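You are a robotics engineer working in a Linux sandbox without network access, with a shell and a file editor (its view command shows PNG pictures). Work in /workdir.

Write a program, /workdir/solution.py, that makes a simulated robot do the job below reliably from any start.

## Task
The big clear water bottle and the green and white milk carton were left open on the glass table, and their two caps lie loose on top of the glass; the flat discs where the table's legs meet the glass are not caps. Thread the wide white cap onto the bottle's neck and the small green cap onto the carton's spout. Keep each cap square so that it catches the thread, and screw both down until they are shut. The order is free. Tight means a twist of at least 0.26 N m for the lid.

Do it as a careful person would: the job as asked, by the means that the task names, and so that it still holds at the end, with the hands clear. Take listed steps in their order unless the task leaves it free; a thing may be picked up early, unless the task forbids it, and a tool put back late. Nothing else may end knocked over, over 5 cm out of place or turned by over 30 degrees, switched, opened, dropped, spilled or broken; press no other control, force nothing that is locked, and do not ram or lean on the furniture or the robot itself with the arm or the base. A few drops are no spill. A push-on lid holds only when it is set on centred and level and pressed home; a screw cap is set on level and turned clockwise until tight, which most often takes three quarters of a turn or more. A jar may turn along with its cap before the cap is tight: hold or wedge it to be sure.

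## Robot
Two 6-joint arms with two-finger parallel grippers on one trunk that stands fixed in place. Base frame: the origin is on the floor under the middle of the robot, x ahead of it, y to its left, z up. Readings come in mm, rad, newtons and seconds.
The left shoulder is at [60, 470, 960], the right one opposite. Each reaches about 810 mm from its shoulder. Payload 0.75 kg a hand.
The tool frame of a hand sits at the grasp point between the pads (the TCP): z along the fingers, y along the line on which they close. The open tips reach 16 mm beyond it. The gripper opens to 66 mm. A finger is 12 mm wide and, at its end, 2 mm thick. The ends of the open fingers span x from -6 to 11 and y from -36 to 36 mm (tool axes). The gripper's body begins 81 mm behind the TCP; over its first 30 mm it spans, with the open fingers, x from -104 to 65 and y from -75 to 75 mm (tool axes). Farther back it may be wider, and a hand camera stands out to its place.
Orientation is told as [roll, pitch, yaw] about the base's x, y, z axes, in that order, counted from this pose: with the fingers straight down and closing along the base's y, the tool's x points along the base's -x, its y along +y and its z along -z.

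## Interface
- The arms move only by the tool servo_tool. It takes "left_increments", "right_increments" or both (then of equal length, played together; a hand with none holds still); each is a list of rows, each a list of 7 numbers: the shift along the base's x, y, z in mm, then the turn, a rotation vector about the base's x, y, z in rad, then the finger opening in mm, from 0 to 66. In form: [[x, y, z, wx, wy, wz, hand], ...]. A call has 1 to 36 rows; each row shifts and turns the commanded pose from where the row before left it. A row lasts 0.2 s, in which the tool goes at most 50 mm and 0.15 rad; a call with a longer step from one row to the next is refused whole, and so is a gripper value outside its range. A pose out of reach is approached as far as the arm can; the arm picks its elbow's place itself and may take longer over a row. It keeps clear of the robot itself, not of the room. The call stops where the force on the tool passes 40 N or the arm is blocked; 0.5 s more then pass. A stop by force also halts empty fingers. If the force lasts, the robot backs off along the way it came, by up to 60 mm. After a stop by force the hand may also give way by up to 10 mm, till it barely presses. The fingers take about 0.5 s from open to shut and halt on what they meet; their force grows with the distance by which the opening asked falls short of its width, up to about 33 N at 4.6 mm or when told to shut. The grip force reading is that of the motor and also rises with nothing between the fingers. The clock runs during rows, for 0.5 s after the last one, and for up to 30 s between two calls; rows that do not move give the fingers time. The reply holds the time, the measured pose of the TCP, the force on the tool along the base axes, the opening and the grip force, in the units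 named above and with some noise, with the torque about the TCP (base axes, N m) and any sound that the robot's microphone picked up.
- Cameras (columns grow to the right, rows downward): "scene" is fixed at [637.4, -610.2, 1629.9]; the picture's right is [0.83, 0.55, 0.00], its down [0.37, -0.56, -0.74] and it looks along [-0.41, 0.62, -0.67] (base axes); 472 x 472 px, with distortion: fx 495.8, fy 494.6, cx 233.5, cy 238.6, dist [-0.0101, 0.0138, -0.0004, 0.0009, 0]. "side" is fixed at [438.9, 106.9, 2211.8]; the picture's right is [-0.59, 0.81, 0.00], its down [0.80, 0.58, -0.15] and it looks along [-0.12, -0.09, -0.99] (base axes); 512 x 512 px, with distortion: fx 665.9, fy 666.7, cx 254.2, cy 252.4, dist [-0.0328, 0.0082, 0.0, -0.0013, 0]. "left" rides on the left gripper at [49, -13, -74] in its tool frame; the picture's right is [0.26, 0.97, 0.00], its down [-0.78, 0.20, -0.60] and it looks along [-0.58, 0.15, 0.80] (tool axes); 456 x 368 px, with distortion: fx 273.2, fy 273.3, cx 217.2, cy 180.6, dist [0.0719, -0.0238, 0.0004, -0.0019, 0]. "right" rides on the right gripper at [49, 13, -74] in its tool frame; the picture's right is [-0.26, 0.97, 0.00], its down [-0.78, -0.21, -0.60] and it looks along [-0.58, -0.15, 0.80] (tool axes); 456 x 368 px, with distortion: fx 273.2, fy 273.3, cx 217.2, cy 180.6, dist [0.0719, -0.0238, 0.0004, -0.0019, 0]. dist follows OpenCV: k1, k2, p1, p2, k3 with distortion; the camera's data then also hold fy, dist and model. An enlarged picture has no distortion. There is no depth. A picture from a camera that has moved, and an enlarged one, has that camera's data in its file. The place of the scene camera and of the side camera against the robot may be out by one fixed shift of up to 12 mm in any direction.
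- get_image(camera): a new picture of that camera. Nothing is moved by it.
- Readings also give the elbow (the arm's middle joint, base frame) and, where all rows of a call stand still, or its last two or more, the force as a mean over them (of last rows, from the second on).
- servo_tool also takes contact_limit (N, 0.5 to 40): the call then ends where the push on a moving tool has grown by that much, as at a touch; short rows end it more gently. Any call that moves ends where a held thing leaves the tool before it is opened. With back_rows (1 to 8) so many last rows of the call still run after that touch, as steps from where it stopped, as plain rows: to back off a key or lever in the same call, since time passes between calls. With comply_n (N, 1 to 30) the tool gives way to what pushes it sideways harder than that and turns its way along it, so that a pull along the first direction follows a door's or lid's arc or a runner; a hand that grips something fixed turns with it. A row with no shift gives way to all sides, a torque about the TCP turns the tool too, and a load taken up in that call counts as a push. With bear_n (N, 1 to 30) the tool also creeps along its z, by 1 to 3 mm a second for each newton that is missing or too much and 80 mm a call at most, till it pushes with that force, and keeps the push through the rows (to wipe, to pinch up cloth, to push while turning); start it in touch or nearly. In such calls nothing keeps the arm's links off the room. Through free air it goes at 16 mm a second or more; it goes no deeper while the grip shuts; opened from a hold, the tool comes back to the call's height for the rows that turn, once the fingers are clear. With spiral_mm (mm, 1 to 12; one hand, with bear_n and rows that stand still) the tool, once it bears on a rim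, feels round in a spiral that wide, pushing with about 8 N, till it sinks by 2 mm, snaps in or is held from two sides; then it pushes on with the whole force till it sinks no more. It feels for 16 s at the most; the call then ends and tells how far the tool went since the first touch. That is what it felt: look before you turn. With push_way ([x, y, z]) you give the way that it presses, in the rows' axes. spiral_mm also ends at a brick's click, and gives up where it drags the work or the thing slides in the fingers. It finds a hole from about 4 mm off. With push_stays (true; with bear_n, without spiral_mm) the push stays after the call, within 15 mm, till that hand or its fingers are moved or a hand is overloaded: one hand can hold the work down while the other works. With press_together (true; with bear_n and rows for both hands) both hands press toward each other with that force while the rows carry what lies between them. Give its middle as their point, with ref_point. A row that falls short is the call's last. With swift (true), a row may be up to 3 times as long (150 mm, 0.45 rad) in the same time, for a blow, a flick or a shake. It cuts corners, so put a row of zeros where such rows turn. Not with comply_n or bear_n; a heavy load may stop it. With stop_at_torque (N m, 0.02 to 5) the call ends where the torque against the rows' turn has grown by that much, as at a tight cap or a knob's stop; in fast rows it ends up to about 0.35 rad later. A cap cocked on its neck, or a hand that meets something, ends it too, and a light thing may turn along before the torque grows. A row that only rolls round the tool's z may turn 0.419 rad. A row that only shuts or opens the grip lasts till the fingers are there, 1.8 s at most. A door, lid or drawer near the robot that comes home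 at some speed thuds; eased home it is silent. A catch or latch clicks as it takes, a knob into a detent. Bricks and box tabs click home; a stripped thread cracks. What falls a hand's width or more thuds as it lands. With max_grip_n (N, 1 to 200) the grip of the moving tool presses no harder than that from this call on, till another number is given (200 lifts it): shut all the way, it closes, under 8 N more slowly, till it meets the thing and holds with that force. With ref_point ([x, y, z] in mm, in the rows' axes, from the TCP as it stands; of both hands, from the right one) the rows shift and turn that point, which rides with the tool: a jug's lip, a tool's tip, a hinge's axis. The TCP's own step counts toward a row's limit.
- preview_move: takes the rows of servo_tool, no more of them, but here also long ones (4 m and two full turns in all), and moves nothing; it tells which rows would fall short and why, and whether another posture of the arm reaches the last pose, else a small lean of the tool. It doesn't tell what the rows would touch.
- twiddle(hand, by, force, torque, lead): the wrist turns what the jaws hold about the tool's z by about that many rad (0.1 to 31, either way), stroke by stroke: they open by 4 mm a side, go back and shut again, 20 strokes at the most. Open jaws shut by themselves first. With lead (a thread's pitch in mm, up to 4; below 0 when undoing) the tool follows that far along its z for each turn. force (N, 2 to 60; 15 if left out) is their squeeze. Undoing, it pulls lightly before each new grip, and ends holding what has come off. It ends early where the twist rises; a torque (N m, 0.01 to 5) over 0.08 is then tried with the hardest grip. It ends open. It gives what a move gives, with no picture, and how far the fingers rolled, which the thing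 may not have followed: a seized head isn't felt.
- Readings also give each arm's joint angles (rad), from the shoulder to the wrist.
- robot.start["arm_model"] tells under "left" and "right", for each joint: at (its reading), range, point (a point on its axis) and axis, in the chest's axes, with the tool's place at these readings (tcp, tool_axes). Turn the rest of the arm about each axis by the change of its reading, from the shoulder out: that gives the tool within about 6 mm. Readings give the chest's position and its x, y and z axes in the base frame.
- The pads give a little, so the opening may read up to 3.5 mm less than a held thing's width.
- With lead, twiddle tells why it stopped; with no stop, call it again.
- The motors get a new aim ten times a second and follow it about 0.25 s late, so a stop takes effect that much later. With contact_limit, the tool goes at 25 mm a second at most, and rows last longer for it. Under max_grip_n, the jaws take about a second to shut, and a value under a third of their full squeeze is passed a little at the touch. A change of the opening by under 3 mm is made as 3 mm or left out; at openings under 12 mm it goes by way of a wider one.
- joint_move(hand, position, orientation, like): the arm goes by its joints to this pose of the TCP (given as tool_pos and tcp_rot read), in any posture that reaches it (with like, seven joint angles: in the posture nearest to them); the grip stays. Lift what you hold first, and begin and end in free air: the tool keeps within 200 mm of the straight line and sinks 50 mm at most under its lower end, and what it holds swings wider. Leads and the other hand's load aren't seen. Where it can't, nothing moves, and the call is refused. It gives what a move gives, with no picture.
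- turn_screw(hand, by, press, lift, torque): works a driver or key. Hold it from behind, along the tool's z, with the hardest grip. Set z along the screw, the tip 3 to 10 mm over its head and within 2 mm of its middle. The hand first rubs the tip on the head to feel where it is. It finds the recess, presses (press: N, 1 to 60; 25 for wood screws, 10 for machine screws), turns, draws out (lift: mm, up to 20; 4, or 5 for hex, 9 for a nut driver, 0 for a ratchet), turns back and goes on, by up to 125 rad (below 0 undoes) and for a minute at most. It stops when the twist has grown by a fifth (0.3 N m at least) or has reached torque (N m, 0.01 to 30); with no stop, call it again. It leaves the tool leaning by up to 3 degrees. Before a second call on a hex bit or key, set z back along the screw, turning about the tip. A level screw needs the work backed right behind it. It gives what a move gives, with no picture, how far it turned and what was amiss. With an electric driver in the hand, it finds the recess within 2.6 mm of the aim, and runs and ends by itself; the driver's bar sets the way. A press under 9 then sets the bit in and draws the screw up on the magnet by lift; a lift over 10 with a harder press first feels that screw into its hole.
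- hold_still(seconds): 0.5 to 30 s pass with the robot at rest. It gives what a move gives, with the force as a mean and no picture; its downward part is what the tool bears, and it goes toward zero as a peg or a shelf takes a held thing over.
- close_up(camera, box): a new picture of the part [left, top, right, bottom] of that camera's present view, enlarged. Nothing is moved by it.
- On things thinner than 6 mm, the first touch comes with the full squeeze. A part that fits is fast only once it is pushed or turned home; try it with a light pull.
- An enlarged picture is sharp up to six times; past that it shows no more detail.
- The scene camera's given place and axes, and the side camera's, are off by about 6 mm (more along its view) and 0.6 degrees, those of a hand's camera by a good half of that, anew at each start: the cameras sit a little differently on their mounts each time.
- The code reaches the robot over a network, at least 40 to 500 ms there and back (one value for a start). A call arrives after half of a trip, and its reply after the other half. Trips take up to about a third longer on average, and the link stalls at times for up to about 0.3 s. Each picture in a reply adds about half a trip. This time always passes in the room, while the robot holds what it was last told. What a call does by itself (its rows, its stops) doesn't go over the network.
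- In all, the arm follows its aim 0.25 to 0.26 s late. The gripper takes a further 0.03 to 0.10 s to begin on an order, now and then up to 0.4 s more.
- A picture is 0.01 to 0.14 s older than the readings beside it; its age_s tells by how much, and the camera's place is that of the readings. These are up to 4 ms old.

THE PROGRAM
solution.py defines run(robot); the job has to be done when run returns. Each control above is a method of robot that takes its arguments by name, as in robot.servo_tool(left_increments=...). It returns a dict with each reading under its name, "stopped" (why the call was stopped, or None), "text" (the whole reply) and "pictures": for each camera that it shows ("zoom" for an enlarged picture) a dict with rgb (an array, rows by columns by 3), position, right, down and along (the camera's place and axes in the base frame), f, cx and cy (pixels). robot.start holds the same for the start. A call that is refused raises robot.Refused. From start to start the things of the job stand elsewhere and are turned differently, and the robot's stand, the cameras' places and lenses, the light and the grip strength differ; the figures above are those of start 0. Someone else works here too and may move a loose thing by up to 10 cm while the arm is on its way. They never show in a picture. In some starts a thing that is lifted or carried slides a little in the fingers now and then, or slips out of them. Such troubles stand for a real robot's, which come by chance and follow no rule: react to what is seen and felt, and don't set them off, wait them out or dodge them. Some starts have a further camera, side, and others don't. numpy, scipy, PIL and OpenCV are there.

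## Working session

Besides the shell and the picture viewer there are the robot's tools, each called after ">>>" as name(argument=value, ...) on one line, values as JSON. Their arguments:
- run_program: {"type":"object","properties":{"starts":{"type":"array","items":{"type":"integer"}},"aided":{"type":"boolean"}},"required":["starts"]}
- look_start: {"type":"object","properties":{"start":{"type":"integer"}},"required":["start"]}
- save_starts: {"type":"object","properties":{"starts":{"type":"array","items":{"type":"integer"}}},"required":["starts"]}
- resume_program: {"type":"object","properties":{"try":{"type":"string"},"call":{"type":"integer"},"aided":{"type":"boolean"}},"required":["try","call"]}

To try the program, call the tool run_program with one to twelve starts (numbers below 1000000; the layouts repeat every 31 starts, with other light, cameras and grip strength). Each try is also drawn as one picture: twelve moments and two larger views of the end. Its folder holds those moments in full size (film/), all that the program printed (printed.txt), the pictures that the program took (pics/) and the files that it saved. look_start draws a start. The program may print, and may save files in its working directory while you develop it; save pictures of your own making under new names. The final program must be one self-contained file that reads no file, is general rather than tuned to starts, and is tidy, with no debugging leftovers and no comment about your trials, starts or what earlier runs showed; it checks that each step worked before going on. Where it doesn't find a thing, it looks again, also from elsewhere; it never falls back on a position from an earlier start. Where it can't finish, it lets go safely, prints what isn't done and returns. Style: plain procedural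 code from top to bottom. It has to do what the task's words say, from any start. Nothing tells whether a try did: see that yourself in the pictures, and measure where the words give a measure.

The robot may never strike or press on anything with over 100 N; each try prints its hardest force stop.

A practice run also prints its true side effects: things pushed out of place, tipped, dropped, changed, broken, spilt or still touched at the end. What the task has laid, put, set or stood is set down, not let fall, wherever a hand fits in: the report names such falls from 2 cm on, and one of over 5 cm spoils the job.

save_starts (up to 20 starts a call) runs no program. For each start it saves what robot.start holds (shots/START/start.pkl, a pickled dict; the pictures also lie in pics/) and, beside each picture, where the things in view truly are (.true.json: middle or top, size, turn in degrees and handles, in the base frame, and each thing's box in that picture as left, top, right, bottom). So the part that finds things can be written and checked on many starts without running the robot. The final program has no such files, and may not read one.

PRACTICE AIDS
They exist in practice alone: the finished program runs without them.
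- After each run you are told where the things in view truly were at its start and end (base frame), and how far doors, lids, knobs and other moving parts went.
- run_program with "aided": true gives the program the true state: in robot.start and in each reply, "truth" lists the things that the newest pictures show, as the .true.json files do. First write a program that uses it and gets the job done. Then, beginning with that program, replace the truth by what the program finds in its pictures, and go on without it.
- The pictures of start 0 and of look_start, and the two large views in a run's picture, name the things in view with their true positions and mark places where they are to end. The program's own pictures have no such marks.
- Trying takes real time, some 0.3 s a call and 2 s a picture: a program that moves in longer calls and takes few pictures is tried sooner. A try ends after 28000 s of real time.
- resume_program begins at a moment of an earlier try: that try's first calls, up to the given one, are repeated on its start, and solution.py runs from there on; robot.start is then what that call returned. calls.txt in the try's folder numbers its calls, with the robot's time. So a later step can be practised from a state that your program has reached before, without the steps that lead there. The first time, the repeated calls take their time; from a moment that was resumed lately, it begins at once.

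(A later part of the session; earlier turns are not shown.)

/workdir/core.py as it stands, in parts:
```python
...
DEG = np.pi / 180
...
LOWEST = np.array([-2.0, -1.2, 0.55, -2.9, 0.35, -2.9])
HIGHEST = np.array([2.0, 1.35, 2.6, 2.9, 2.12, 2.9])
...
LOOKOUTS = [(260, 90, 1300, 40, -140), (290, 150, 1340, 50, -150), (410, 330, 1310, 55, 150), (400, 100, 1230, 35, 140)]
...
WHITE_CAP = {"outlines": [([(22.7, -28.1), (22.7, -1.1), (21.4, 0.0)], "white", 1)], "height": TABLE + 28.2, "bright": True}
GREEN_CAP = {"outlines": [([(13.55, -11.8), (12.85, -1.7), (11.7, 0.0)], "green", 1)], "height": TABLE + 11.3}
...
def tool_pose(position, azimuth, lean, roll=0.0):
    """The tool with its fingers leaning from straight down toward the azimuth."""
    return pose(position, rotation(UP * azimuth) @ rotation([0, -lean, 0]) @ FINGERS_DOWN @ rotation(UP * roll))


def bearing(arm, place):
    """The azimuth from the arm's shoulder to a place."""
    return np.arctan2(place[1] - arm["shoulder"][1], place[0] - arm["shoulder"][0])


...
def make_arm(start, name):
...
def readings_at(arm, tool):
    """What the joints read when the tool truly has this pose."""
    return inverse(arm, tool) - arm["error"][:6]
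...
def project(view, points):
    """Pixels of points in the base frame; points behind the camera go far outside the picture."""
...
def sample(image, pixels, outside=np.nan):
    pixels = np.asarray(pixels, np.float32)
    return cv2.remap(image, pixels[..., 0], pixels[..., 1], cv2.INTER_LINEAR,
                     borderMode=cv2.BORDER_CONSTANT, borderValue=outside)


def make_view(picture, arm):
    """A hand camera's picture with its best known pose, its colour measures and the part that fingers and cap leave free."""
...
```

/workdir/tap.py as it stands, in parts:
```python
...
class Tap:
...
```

View /workdir/t.png

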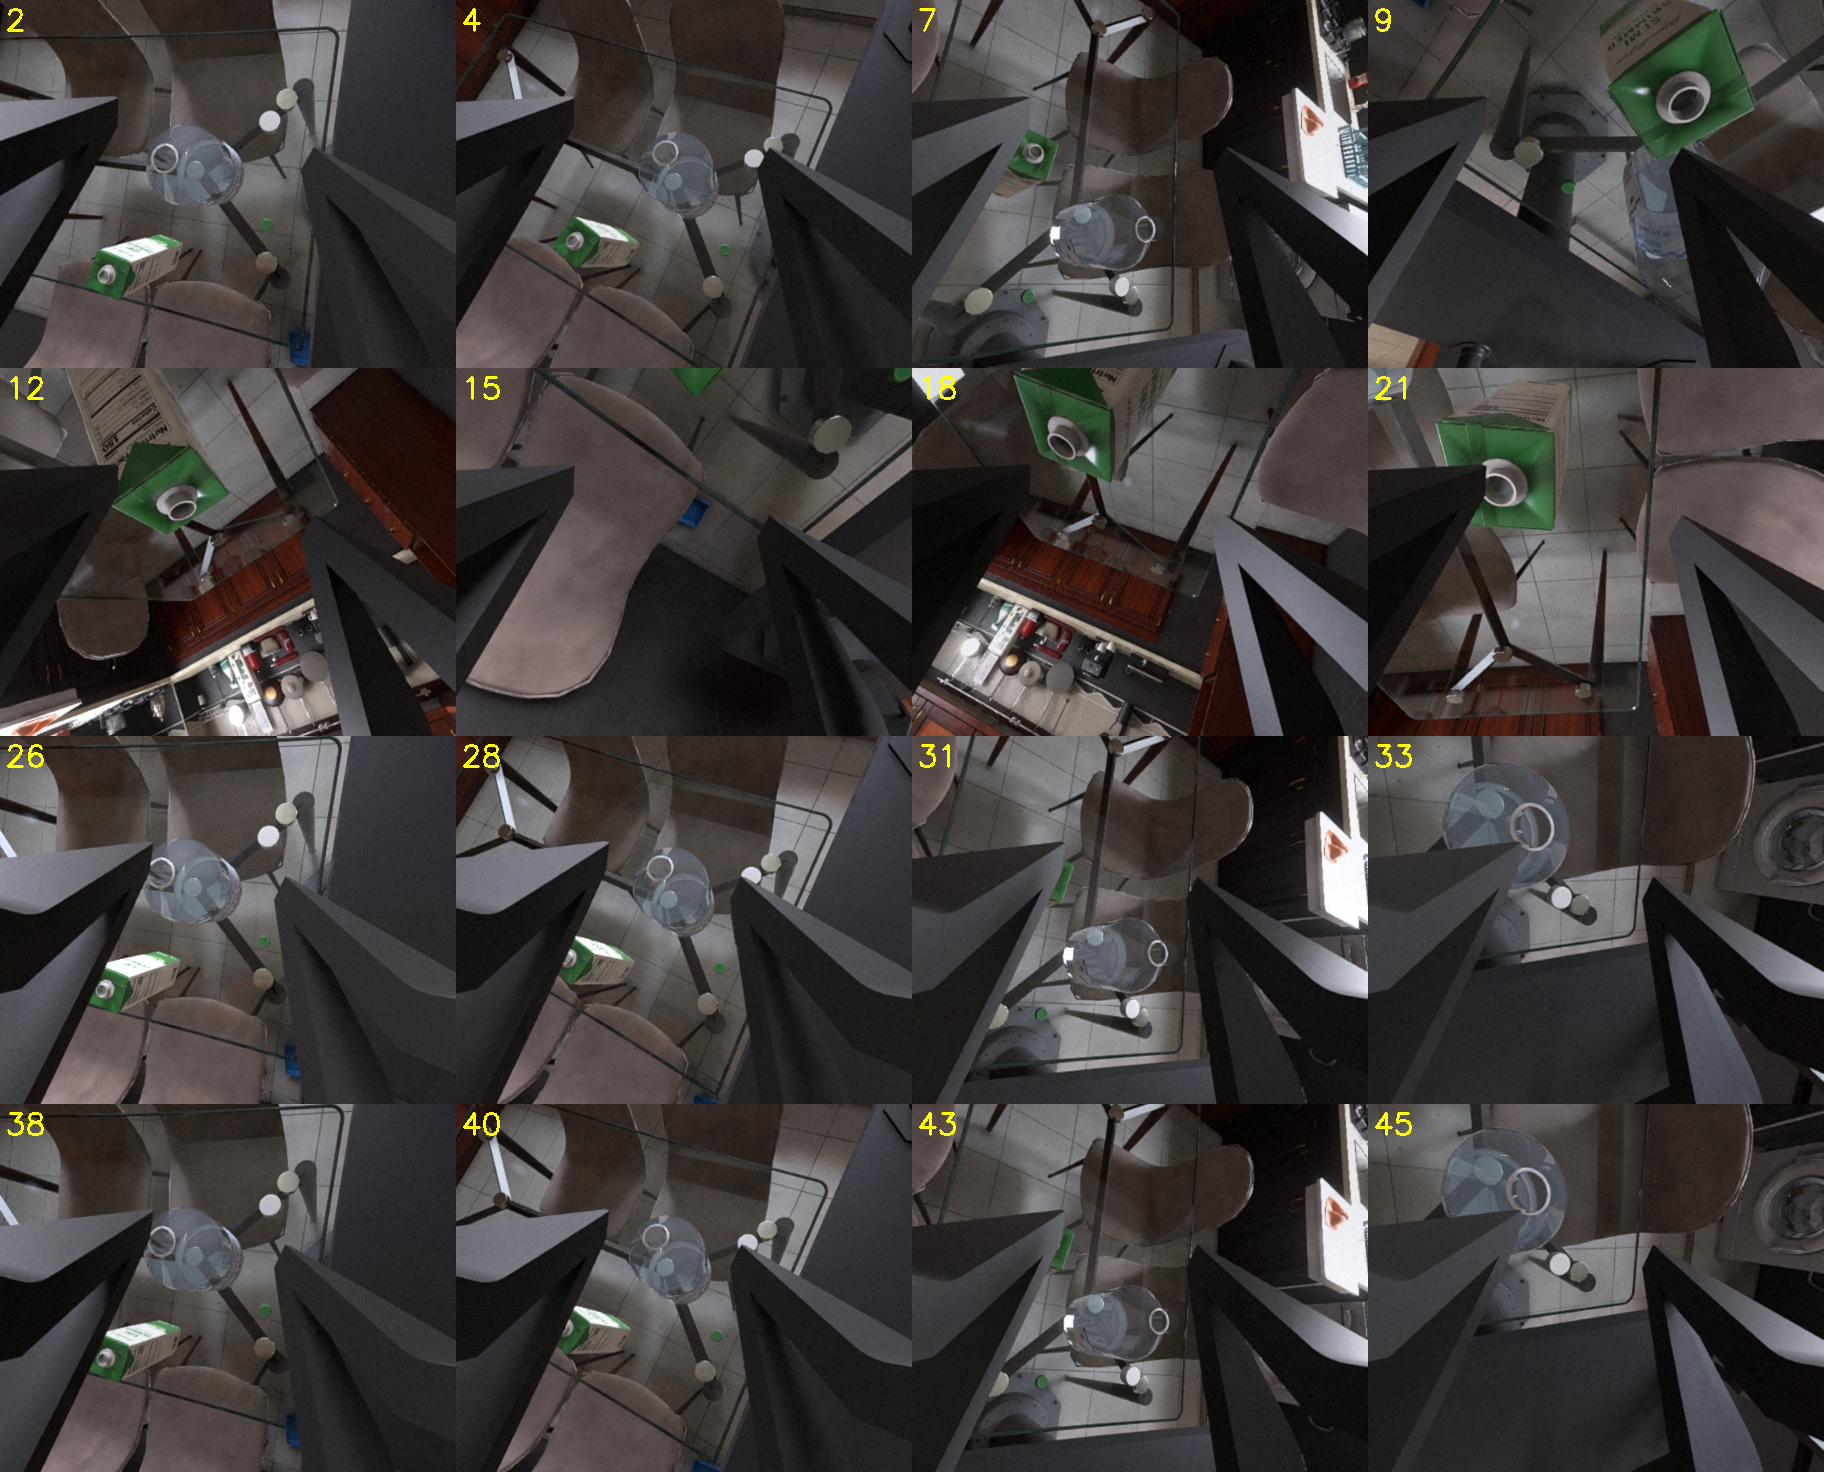

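```bash
cd /workdir && cat > cover3.py <<'E'
import pickle,sys
from tap import *
import core as C
from core import *
R=Tap(None,'049_start74'); arms=[make_arm(R.start,n) for n in ('left','right')]; arm=arms[0]
pic=R.start['pictures']['left']
STATES={'wide':(66,None),'green':(26,dict(shape=GREEN_CAP,centre=np.array([0,0,2.]),axis=np.array([0,0,-1.]))),'white':(45,dict(shape=WHITE_CAP,centre=np.array([0,0,-10.]),axis=np.array([0,0,-1.])))}
REG={'spout':((260,620),(60,350),983,24),'collar':((340,580),(-150,230),1011,30),'gc':((200,440),(-50,260),761,18),'wc':((210,460),(-280,110),778,28)}
def cov(L,state):
    x,y,z,lean,roll=L; T=tool_pose((x,y,z),bearing(arm,(x,y,z)),lean*DEG,roll*DEG)
    q=readings_at(arm,T)
    if np.any(q<LOWEST) or np.any(q>HIGHEST): return None
    arm['angles']=q; arm['width'],arm['held']=STATES[state]
    v=make_view(pic,arm); out={}
    for k,((x0,x1),(y0,y1),h,r) in REG.items():
        X,Y=np.meshgrid(np.arange(x0,x1+1,10),np.arange(y0,y1+1,10),indexing='ij'); P=np.dstack([X,Y,0*X+h]).astype(float); ok=np.ones(X.shape,bool)
        for a in np.arange(8)*np.pi/4: ok&=sample(v['free'],project(v,P+[r*np.cos(a),r*np.sin(a),0]),0.0)>0.5
        out[k]=ok
    return out
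if __name__=='__main__':
  for st in STATES:
    cs=[cov(L,st) for L in LOOKOUTS]
    for n in (3,4):
        print(st,n,{k:('%.2f/%.2f'%((sum(c[k].astype(int) for c in cs[:n])>=1).mean(),(sum(c[k].astype(int) for c in cs[:n])>=2).mean())) for k in REG})
  rng=np.random.default_rng(0)
  base={st:{k:sum(cov(L,st)[k].astype(int) for L in LOOKOUTS[:3]) for k in REG} for st in STATES}
  cands=[]
  for _ in range(2500):
    L=(rng.integers(20,56)*10,rng.integers(-5,45)*10,rng.integers(122,138)*10,rng.integers(0,13)*5,rng.integers(-16,17)*10)
    c=cov(L,'wide')
    if c is None: continue
    cands.append((L,{'wide':c,'green':cov(L,'green'),'white':cov(L,'white')}))
  def score(cs):
    s=0
    for st,k,w in [('wide','spout',1),('wide','collar',1),('wide','gc',1),('wide','wc',1),('green','spout',1),('green','collar',.7),('white','collar',.7),('white','spout',.3)]:
        n=base[st][k]+sum(c[st][k].astype(int) for c in cs); s+=w*((n>=1).mean()+0.5*(n>=2).mean())
    return s
  ch=[]
  for it in range(3):
    b=max(cands,key=lambda c:score([x[1] for x in ch]+[c[1]])); ch.append(b); print([int(a) for a in b[0]],score([x[1] for x in ch]))
    for st in STATES: print('  ',st,{k:'%.2f/%.2f'%(((n:=base[st][k]+sum(c[1][st][k].astype(int) for c in ch))>=1).mean(),(n>=2).mean()) for k in REG})
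E
time python3 cover3.py
```

```text
wide 3 {'spout': '0.99/0.82', 'collar': '0.99/0.82', 'gc': '1.00/0.89', 'wc': '1.00/0.93'}
wide 4 {'spout': '0.99/0.82', 'collar': '0.99/0.87', 'gc': '1.00/0.97', 'wc': '1.00/0.98'}
green 3 {'spout': '0.48/0.18', 'collar': '0.54/0.31', 'gc': '0.64/0.21', 'wc': '0.94/0.53'}
green 4 {'spout': '0.52/0.20', 'collar': '0.60/0.36', 'gc': '0.66/0.27', 'wc': '0.95/0.59'}
white 3 {'spout': '0.50/0.25', 'collar': '0.40/0.14', 'gc': '0.71/0.07', 'wc': '0.76/0.38'}
white 4 {'spout': '0.55/0.25', 'collar': '0.44/0.17', 'gc': '0.74/0.07', 'wc': '0.78/0.38'}
[240, 440, 1330, 40, 160] 8.908544005544005
   wide {'spout': '1.00/0.94', 'collar': '1.00/0.97', 'gc': '1.00/1.00', 'wc': '1.00/1.00'}
   green {'spout': '0.95/0.26', 'collar': '0.96/0.47', 'gc': '0.71/0.21', 'wc': '0.94/0.54'}
   white {'spout': '0.92/0.28', 'collar': '0.90/0.28', 'gc': '0.71/0.07', 'wc': '0.76/0.38'}
[270, 420, 1350, 50, -160] 9.652715869715868
   wide {'spout': '1.00/0.99', 'collar': '1.00/0.97', 'gc': '1.00/1.00', 'wc': '1.00/1.00'}
   green {'spout': '0.95/0.84', 'collar': '0.97/0.85', 'gc': '0.76/0.53', 'wc': '0.97/0.82'}
   white {'spout': '0.99/0.82', 'collar': '0.95/0.70', 'gc': '0.85/0.28', 'wc': '0.99/0.57'}
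[300, 320, 1360, 60, -160] 9.855930699930699
   wide {'spout': '1.00/1.00', 'collar': '1.00/1.00', 'gc': '1.00/1.00', 'wc': '1.00/1.00'}
   green {'spout': '0.95/0.89', 'collar': '1.00/0.96', 'gc': '0.76/0.53', 'wc': '0.97/0.86'}
   white {'spout': '1.00/0.82', 'collar': '1.00/0.87', 'gc': '0.86/0.30', 'wc': '1.00/0.70'}
real	0m35.538s
user	0m33.598s
sys	0m2.111s
```

```bash
cd /workdir && for d in runs/047_* runs/049_* runs/045_* runs/046_*; do [ -f $d/dbg.txt ] && { echo $d; grep -E "SEATED|TURN_CAP|WRING|LEAVE" $d/dbg.txt | grep -E "bottle" | cut -c1-200 | sed -E 's/\[ *[0-9. ]+\] tw/tw/'; }; done
```

```text
runs/047_start62
[184|344] SEATED rel 0 turned 0 along 0 wc[429, -1, 1031] y-129 t0 bottle[430, 0, 894] y-90 t0
[186|350] TURN_CAP  [ 429.1   -4.1 1045. ] tw 0.00 rel 58 turned 65 along 0 wc[431, -2, 1031] y166 t1 bottle[431, -4, 895] y-97 t1
[204|386] TURN_CAP  [ 430.4   -7.3 1044.3] tw 0.00 rel 151 turned 160 along 0 wc[431, -5, 1029] y71 t0 bottle[431, -5, 894] y-99 t0
[222|422] TURN_CAP  [ 428.7   -5.6 1042.6] tw 0.00 rel 226 turned 240 along 0 wc[431, -3, 1028] y-10 t0 bottle[431, -3, 894] y-105 t0
[243|461] WRING  [ 430.4   -5.9 1042.1] tw 0.51 rel 270 turned 279 along 28 wc[431, -4, 1027] y-77 t0 bottle[431, -4, 894] y-128 t0
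[262|496] WRING  [ 429.6   -6.6 1042. ] tw 0.51 rel 270 turned 273 along 48 wc[431, -4, 1027] y-90 t0 bottle[431, -4, 894] y-141 t0
[265|503] TURN_CAP  [ 429.2   -7.4 1042. ] tw 0.51 rel 270 turned 273 along 2 wc[430, -4, 1027] y-44 t0 bottle[430, -4, 894] y-95 t0
[268|507] LEAVE_AS_FOUND  [ 429.7   -7.5 1040.7] tw 0.51 rel 270 turned 273 along 2 wc[430, -4, 1027] y-44 t0 bottle[430, -4, 894] y-95 t0
runs/047_start64
[157|305] SEATED rel 0 turned 0 along 0 wc[430, 50, 1030] y-69 t0 bottle[430, 50, 894] y-90 t0
[159|311] TURN_CAP  tw 0.00 rel 62 turned 70 along 0 wc[433, 50, 1030] y-139 t0 bottle[433, 51, 894] y-98 t0
[175|340] TURN_CAP  tw 0.00 rel 157 turned 170 along 0 wc[435, 49, 1029] y121 t0 bottle[435, 49, 894] y-103 t0
[188|366] TURN_CAP  tw 0.00 rel 225 turned 240 along 0 wc[438, 49, 1028] y51 t0 bottle[438, 49, 894] y-105 t0
[211|398] WRING  tw 0.60 rel 271 turned 270 along 31 wc[438, 49, 1027] y-10 t0 bottle[438, 49, 894] y-120 t0
[213|403] TURN_CAP  tw 0.60 rel 270 turned 270 along 0 wc[437, 47, 1027] y21 t0 bottle[437, 47, 894] y-90 t0
[216|407] LEAVE_AS_FOUND  tw 0.60 rel 270 turned 270 along 0 wc[437, 47, 1027] y21 t0 bottle[437, 47, 894] y-90 t0
runs/047_start66
[231|402] SEATED rel 0 turned 0 along 0 wc[431, 51, 1031] y-53 t0 bottle[431, 50, 894] y-90 t0
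[234|410] TURN_CAP  tw 0.00 rel 77 turned 80 along 0 wc[431, 50, 1030] y-133 t1 bottle[430, 51, 894] y-93 t1
[250|442] TURN_CAP  tw 0.00 rel 180 turned 185 along 0 wc[429, 51, 1029] y121 t0 bottle[430, 50, 894] y-96 t1
[268|476] TURN_CAP  tw 0.00 rel 233 turned 240 along 0 wc[432, 51, 1028] y67 t0 bottle[431, 52, 894] y-97 t0
[290|511] WRING  tw 0.58 rel 271 turned 270 along 33 wc[432, 53, 1027] y3 t0 bottle[432, 53, 894] y-123 t0
[292|516] TURN_CAP  tw 0.58 rel 270 turned 270 along 1 wc[432, 51, 1027] y34 t0 bottle[432, 51, 894] y-93 t0
[295|520] LEAVE_AS_FOUND  tw 0.58 rel 270 turned 270 along 1 wc[432, 51, 1027] y34 t0 bottle[432, 51, 894] y-93 t0
runs/047_start68
[170|255] SEATED rel 0 turned 0 along 0 wc[464, 79, 1031] y-28 t0 bottle[463, 80, 894] y-179 t0
[173|262] TURN_CAP  tw 0.00 rel 77 turned 80 along 0 wc[466, 80, 1030] y-108 t0 bottle[466, 80, 894] y178 t0
[189|291] TURN_CAP  tw 0.00 rel 181 turned 185 along 0 wc[467, 79, 1029] y146 t0 bottle[467, 79, 894] y176 t0
[208|322] TURN_CAP  tw 0.00 rel 234 turned 240 along 0 wc[468, 79, 1028] y91 t0 bottle[468, 79, 894] y174 t0
[228|350] WRING  tw 0.61 rel 271 turned 270 along 25 wc[468, 79, 1027] y38 t0 bottle[468, 79, 894] y158 t0
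[230|354] TURN_CAP  tw 0.61 rel 270 turned 270 along 1 wc[465, 76, 1027] y62 t0 bottle[465, 76, 894] y-179 t0
[233|358] LEAVE_AS_FOUND  tw 0.61 rel 271 turned 270 along 1 wc[465, 76, 1027] y62 t0 bottle[465, 76, 894] y-178 t0
runs/047_start69
[163|234] UNSEATED rel 0 turned 0 along 0 wc[430, -50, 1064] y-132 t1 bottle[430, -50, 894] y-90 t0
[176|251] SEATED rel 0 turned 0 along 0 wc[429, -51, 1031] y-132 t0 bottle[430, -50, 894] y-90 t0
[179|257] TURN_CAP  [ 428.6  -56.5 1044.6] tw 0.00 rel 76 turned 80 along 0 wc[429, -51, 1030] y148 t0 bottle[429, -52, 894] y-94 t0
[198|288] TURN_CAP  [ 427.9  -57.  1043.8] tw 0.00 rel 184 turned 190 along 0 wc[431, -53, 1029] y38 t0 bottle[431, -53, 894] y-96 t0
[214|313] TURN_CAP  [ 428.8  -57.  1042.4] tw 0.00 rel 232 turned 240 along 0 wc[431, -51, 1028] y-12 t0 bottle[431, -51, 894] y-98 t0
[240|344] WRING  [ 430.7  -55.4 1041.2] tw 0.53 rel 271 turned 270 along 22 wc[432, -51, 1027] y-63 t0 bottle[432, -51, 894] y-110 t0
[242|348] TURN_CAP  [ 432.3  -57.  1041.2] tw 0.53 rel 270 turned 270 along 0 wc[433, -52, 1027] y-41 t0 bottle[433, -52, 894] y-89 t0
[245|351] LEAVE_AS_FOUND  [ 432.2  -57.4 1042.2] tw 0.53 rel 270 turned 270 along 0 wc[433, -52, 1027] y-41 t0 bottle[433, -52, 894] y-89 t0
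runs/047_start70
[164|280] SEATED rel 0 turned 0 along 0 wc[431, -48, 1031] y-128 t0 bottle[430, -48, 894] y-91 t0
[167|288] TURN_CAP  [ 442.5  -43.4 1044.1] tw 0.00 rel 82 turned 85 along 0 wc[430, -46, 1030] y147 t0 bottle[430, -46, 894] y-94 t0
[193|331] TURN_CAP  [ 443.9  -42.2 1042.7] tw 0.00 rel 181 turned 185 along 0 wc[430, -45, 1028] y47 t0 bottle[430, -45, 894] y-95 t0
[212|363] TURN_CAP  [ 442.8  -40.6 1041.8] tw 0.00 rel 234 turned 240 along 0 wc[429, -43, 1028] y-8 t0 bottle[429, -43, 894] y-97 t0
[232|393] WRING  [ 443.2  -40.2 1040.9] tw 0.63 rel 272 turned 270 along 24 wc[430, -43, 1027] y-62 t0 bottle[430, -43, 894] y-113 t0
[234|397] TURN_CAP  [ 443.3  -40.  1040.9] tw 0.63 rel 272 turned 270 along 0 wc[430, -43, 1028] y-38 t0 bottle[430, -43, 894] y-89 t0
[237|401] LEAVE_AS_FOUND  [ 442.4  -40.6 1041.5] tw 0.63 rel 272 turned 270 along 0 wc[430, -42, 1027] y-38 t0 bottle[430, -42, 894] y-89 t0
runs/049_start64
[359|637] SEATED rel 0 turned 0 along 0 wc[432, 49, 1031] y-68 t0 bottle[431, 49, 894] y-90 t0
[361|643] TURN_CAP  tw 0.00 rel 64 turned 70 along 0 wc[434, 51, 1030] y-138 t1 bottle[433, 52, 895] y-96 t1
[373|669] TURN_CAP  tw 0.00 rel 159 turned 169 along 0 wc[433, 53, 1029] y122 t0 bottle[434, 52, 894] y-101 t0
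[392|700] TURN_CAP  tw 0.00 rel 229 turned 240 along 0 wc[435, 52, 1028] y51 t0 bottle[435, 52, 894] y-102 t0
[416|736] WRING  tw 0.54 rel 271 turned 292 along 9 wc[434, 52, 1027] y-3 t0 bottle[434, 52, 894] y-114 t0
[434|764] WRING  tw 0.54 rel 271 turned 302 along 19 wc[434, 52, 1027] y-14 t0 bottle[434, 52, 894] y-125 t0
[452|791] WRING  tw 0.54 rel 271 turned 307 along 46 wc[434, 53, 1027] y-45 t0 bottle[434, 53, 894] y-156 t0
[455|797] TURN_CAP  tw 0.54 rel 270 turned 307 along -0 wc[432, 51, 1027] y1 t0 bottle[432, 51, 894] y-111 t0
[458|801] LEAVE_AS_FOUND  tw 0.54 rel 270 turned 307 along -0 wc[432, 51, 1027] y1 t0 bottle[432, 51, 894] y-111 t0
runs/049_start74
[202|427] SEATED rel 0 turned 0 along 0 wc[430, 50, 1030] y-69 t0 bottle[430, 50, 894] y-90 t0
[204|433] TURN_CAP  tw 0.00 rel 60 turned 70 along 0 wc[434, 53, 1030] y-138 t0 bottle[434, 53, 894] y-99 t0
[223|467] TURN_CAP  tw 0.00 rel 159 turned 175 along 0 wc[431, 49, 1029] y117 t0 bottle[432, 49, 894] y-105 t0
[237|494] TURN_CAP  tw 0.00 rel 220 turned 240 along 0 wc[434, 48, 1028] y53 t0 bottle[434, 49, 894] y-108 t0
[260|528] WRING  tw 0.68 rel 270 turned 270 along 31 wc[435, 48, 1027] y0 t0 bottle[435, 48, 894] y-111 t0
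[262|533] TURN_CAP  tw 0.68 rel 269 turned 270 along -0 wc[432, 47, 1027] y31 t0 bottle[432, 47, 894] y-81 t0
[265|537] LEAVE_AS_FOUND  tw 0.68 rel 269 turned 270 along -0 wc[432, 47, 1027] y31 t0 bottle[432, 47, 894] y-81 t0
runs/049_start80
[366|634] SEATED rel 0 turned 0 along 0 wc[448, 52, 1030] y-115 t0 bottle[448, 52, 894] y85 t0
[368|639] TURN_CAP  tw 0.00 rel 40 turned 50 along 0 wc[446, 56, 1031] y-165 t1 bottle[445, 54, 895] y75 t1
[388|669] TURN_CAP  tw 0.00 rel 98 turned 111 along 0 wc[444, 53, 1029] y136 t0 bottle[444, 53, 894] y74 t0
[401|693] TURN_CAP  tw 0.00 rel 155 turned 171 along 0 wc[443, 55, 1029] y76 t0 bottle[443, 55, 894] y71 t0
[424|727] TURN_CAP  tw 0.00 rel 210 turned 237 along 0 wc[441, 59, 1029] y11 t1 bottle[440, 59, 894] y61 t0
[447|760] WRING  tw 0.36 rel 261 turned 289 along 0 wc[439, 60, 1028] y-42 t0 bottle[439, 60, 894] y59 t0
[471|795] WRING  tw 0.57 rel 270 turned 295 along 47 wc[438, 62, 1027] y-94 t0 bottle[438, 62, 894] y16 t0
[474|801] TURN_CAP  tw 0.57 rel 270 turned 295 along -0 wc[436, 63, 1027] y-47 t0 bottle[436, 63, 894] y63 t0
[477|805] LEAVE_AS_FOUND  tw 0.57 rel 270 turned 295 along -0 wc[436, 63, 1027] y-47 t0 bottle[436, 63, 894] y63 t0
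runs/046_start5
```

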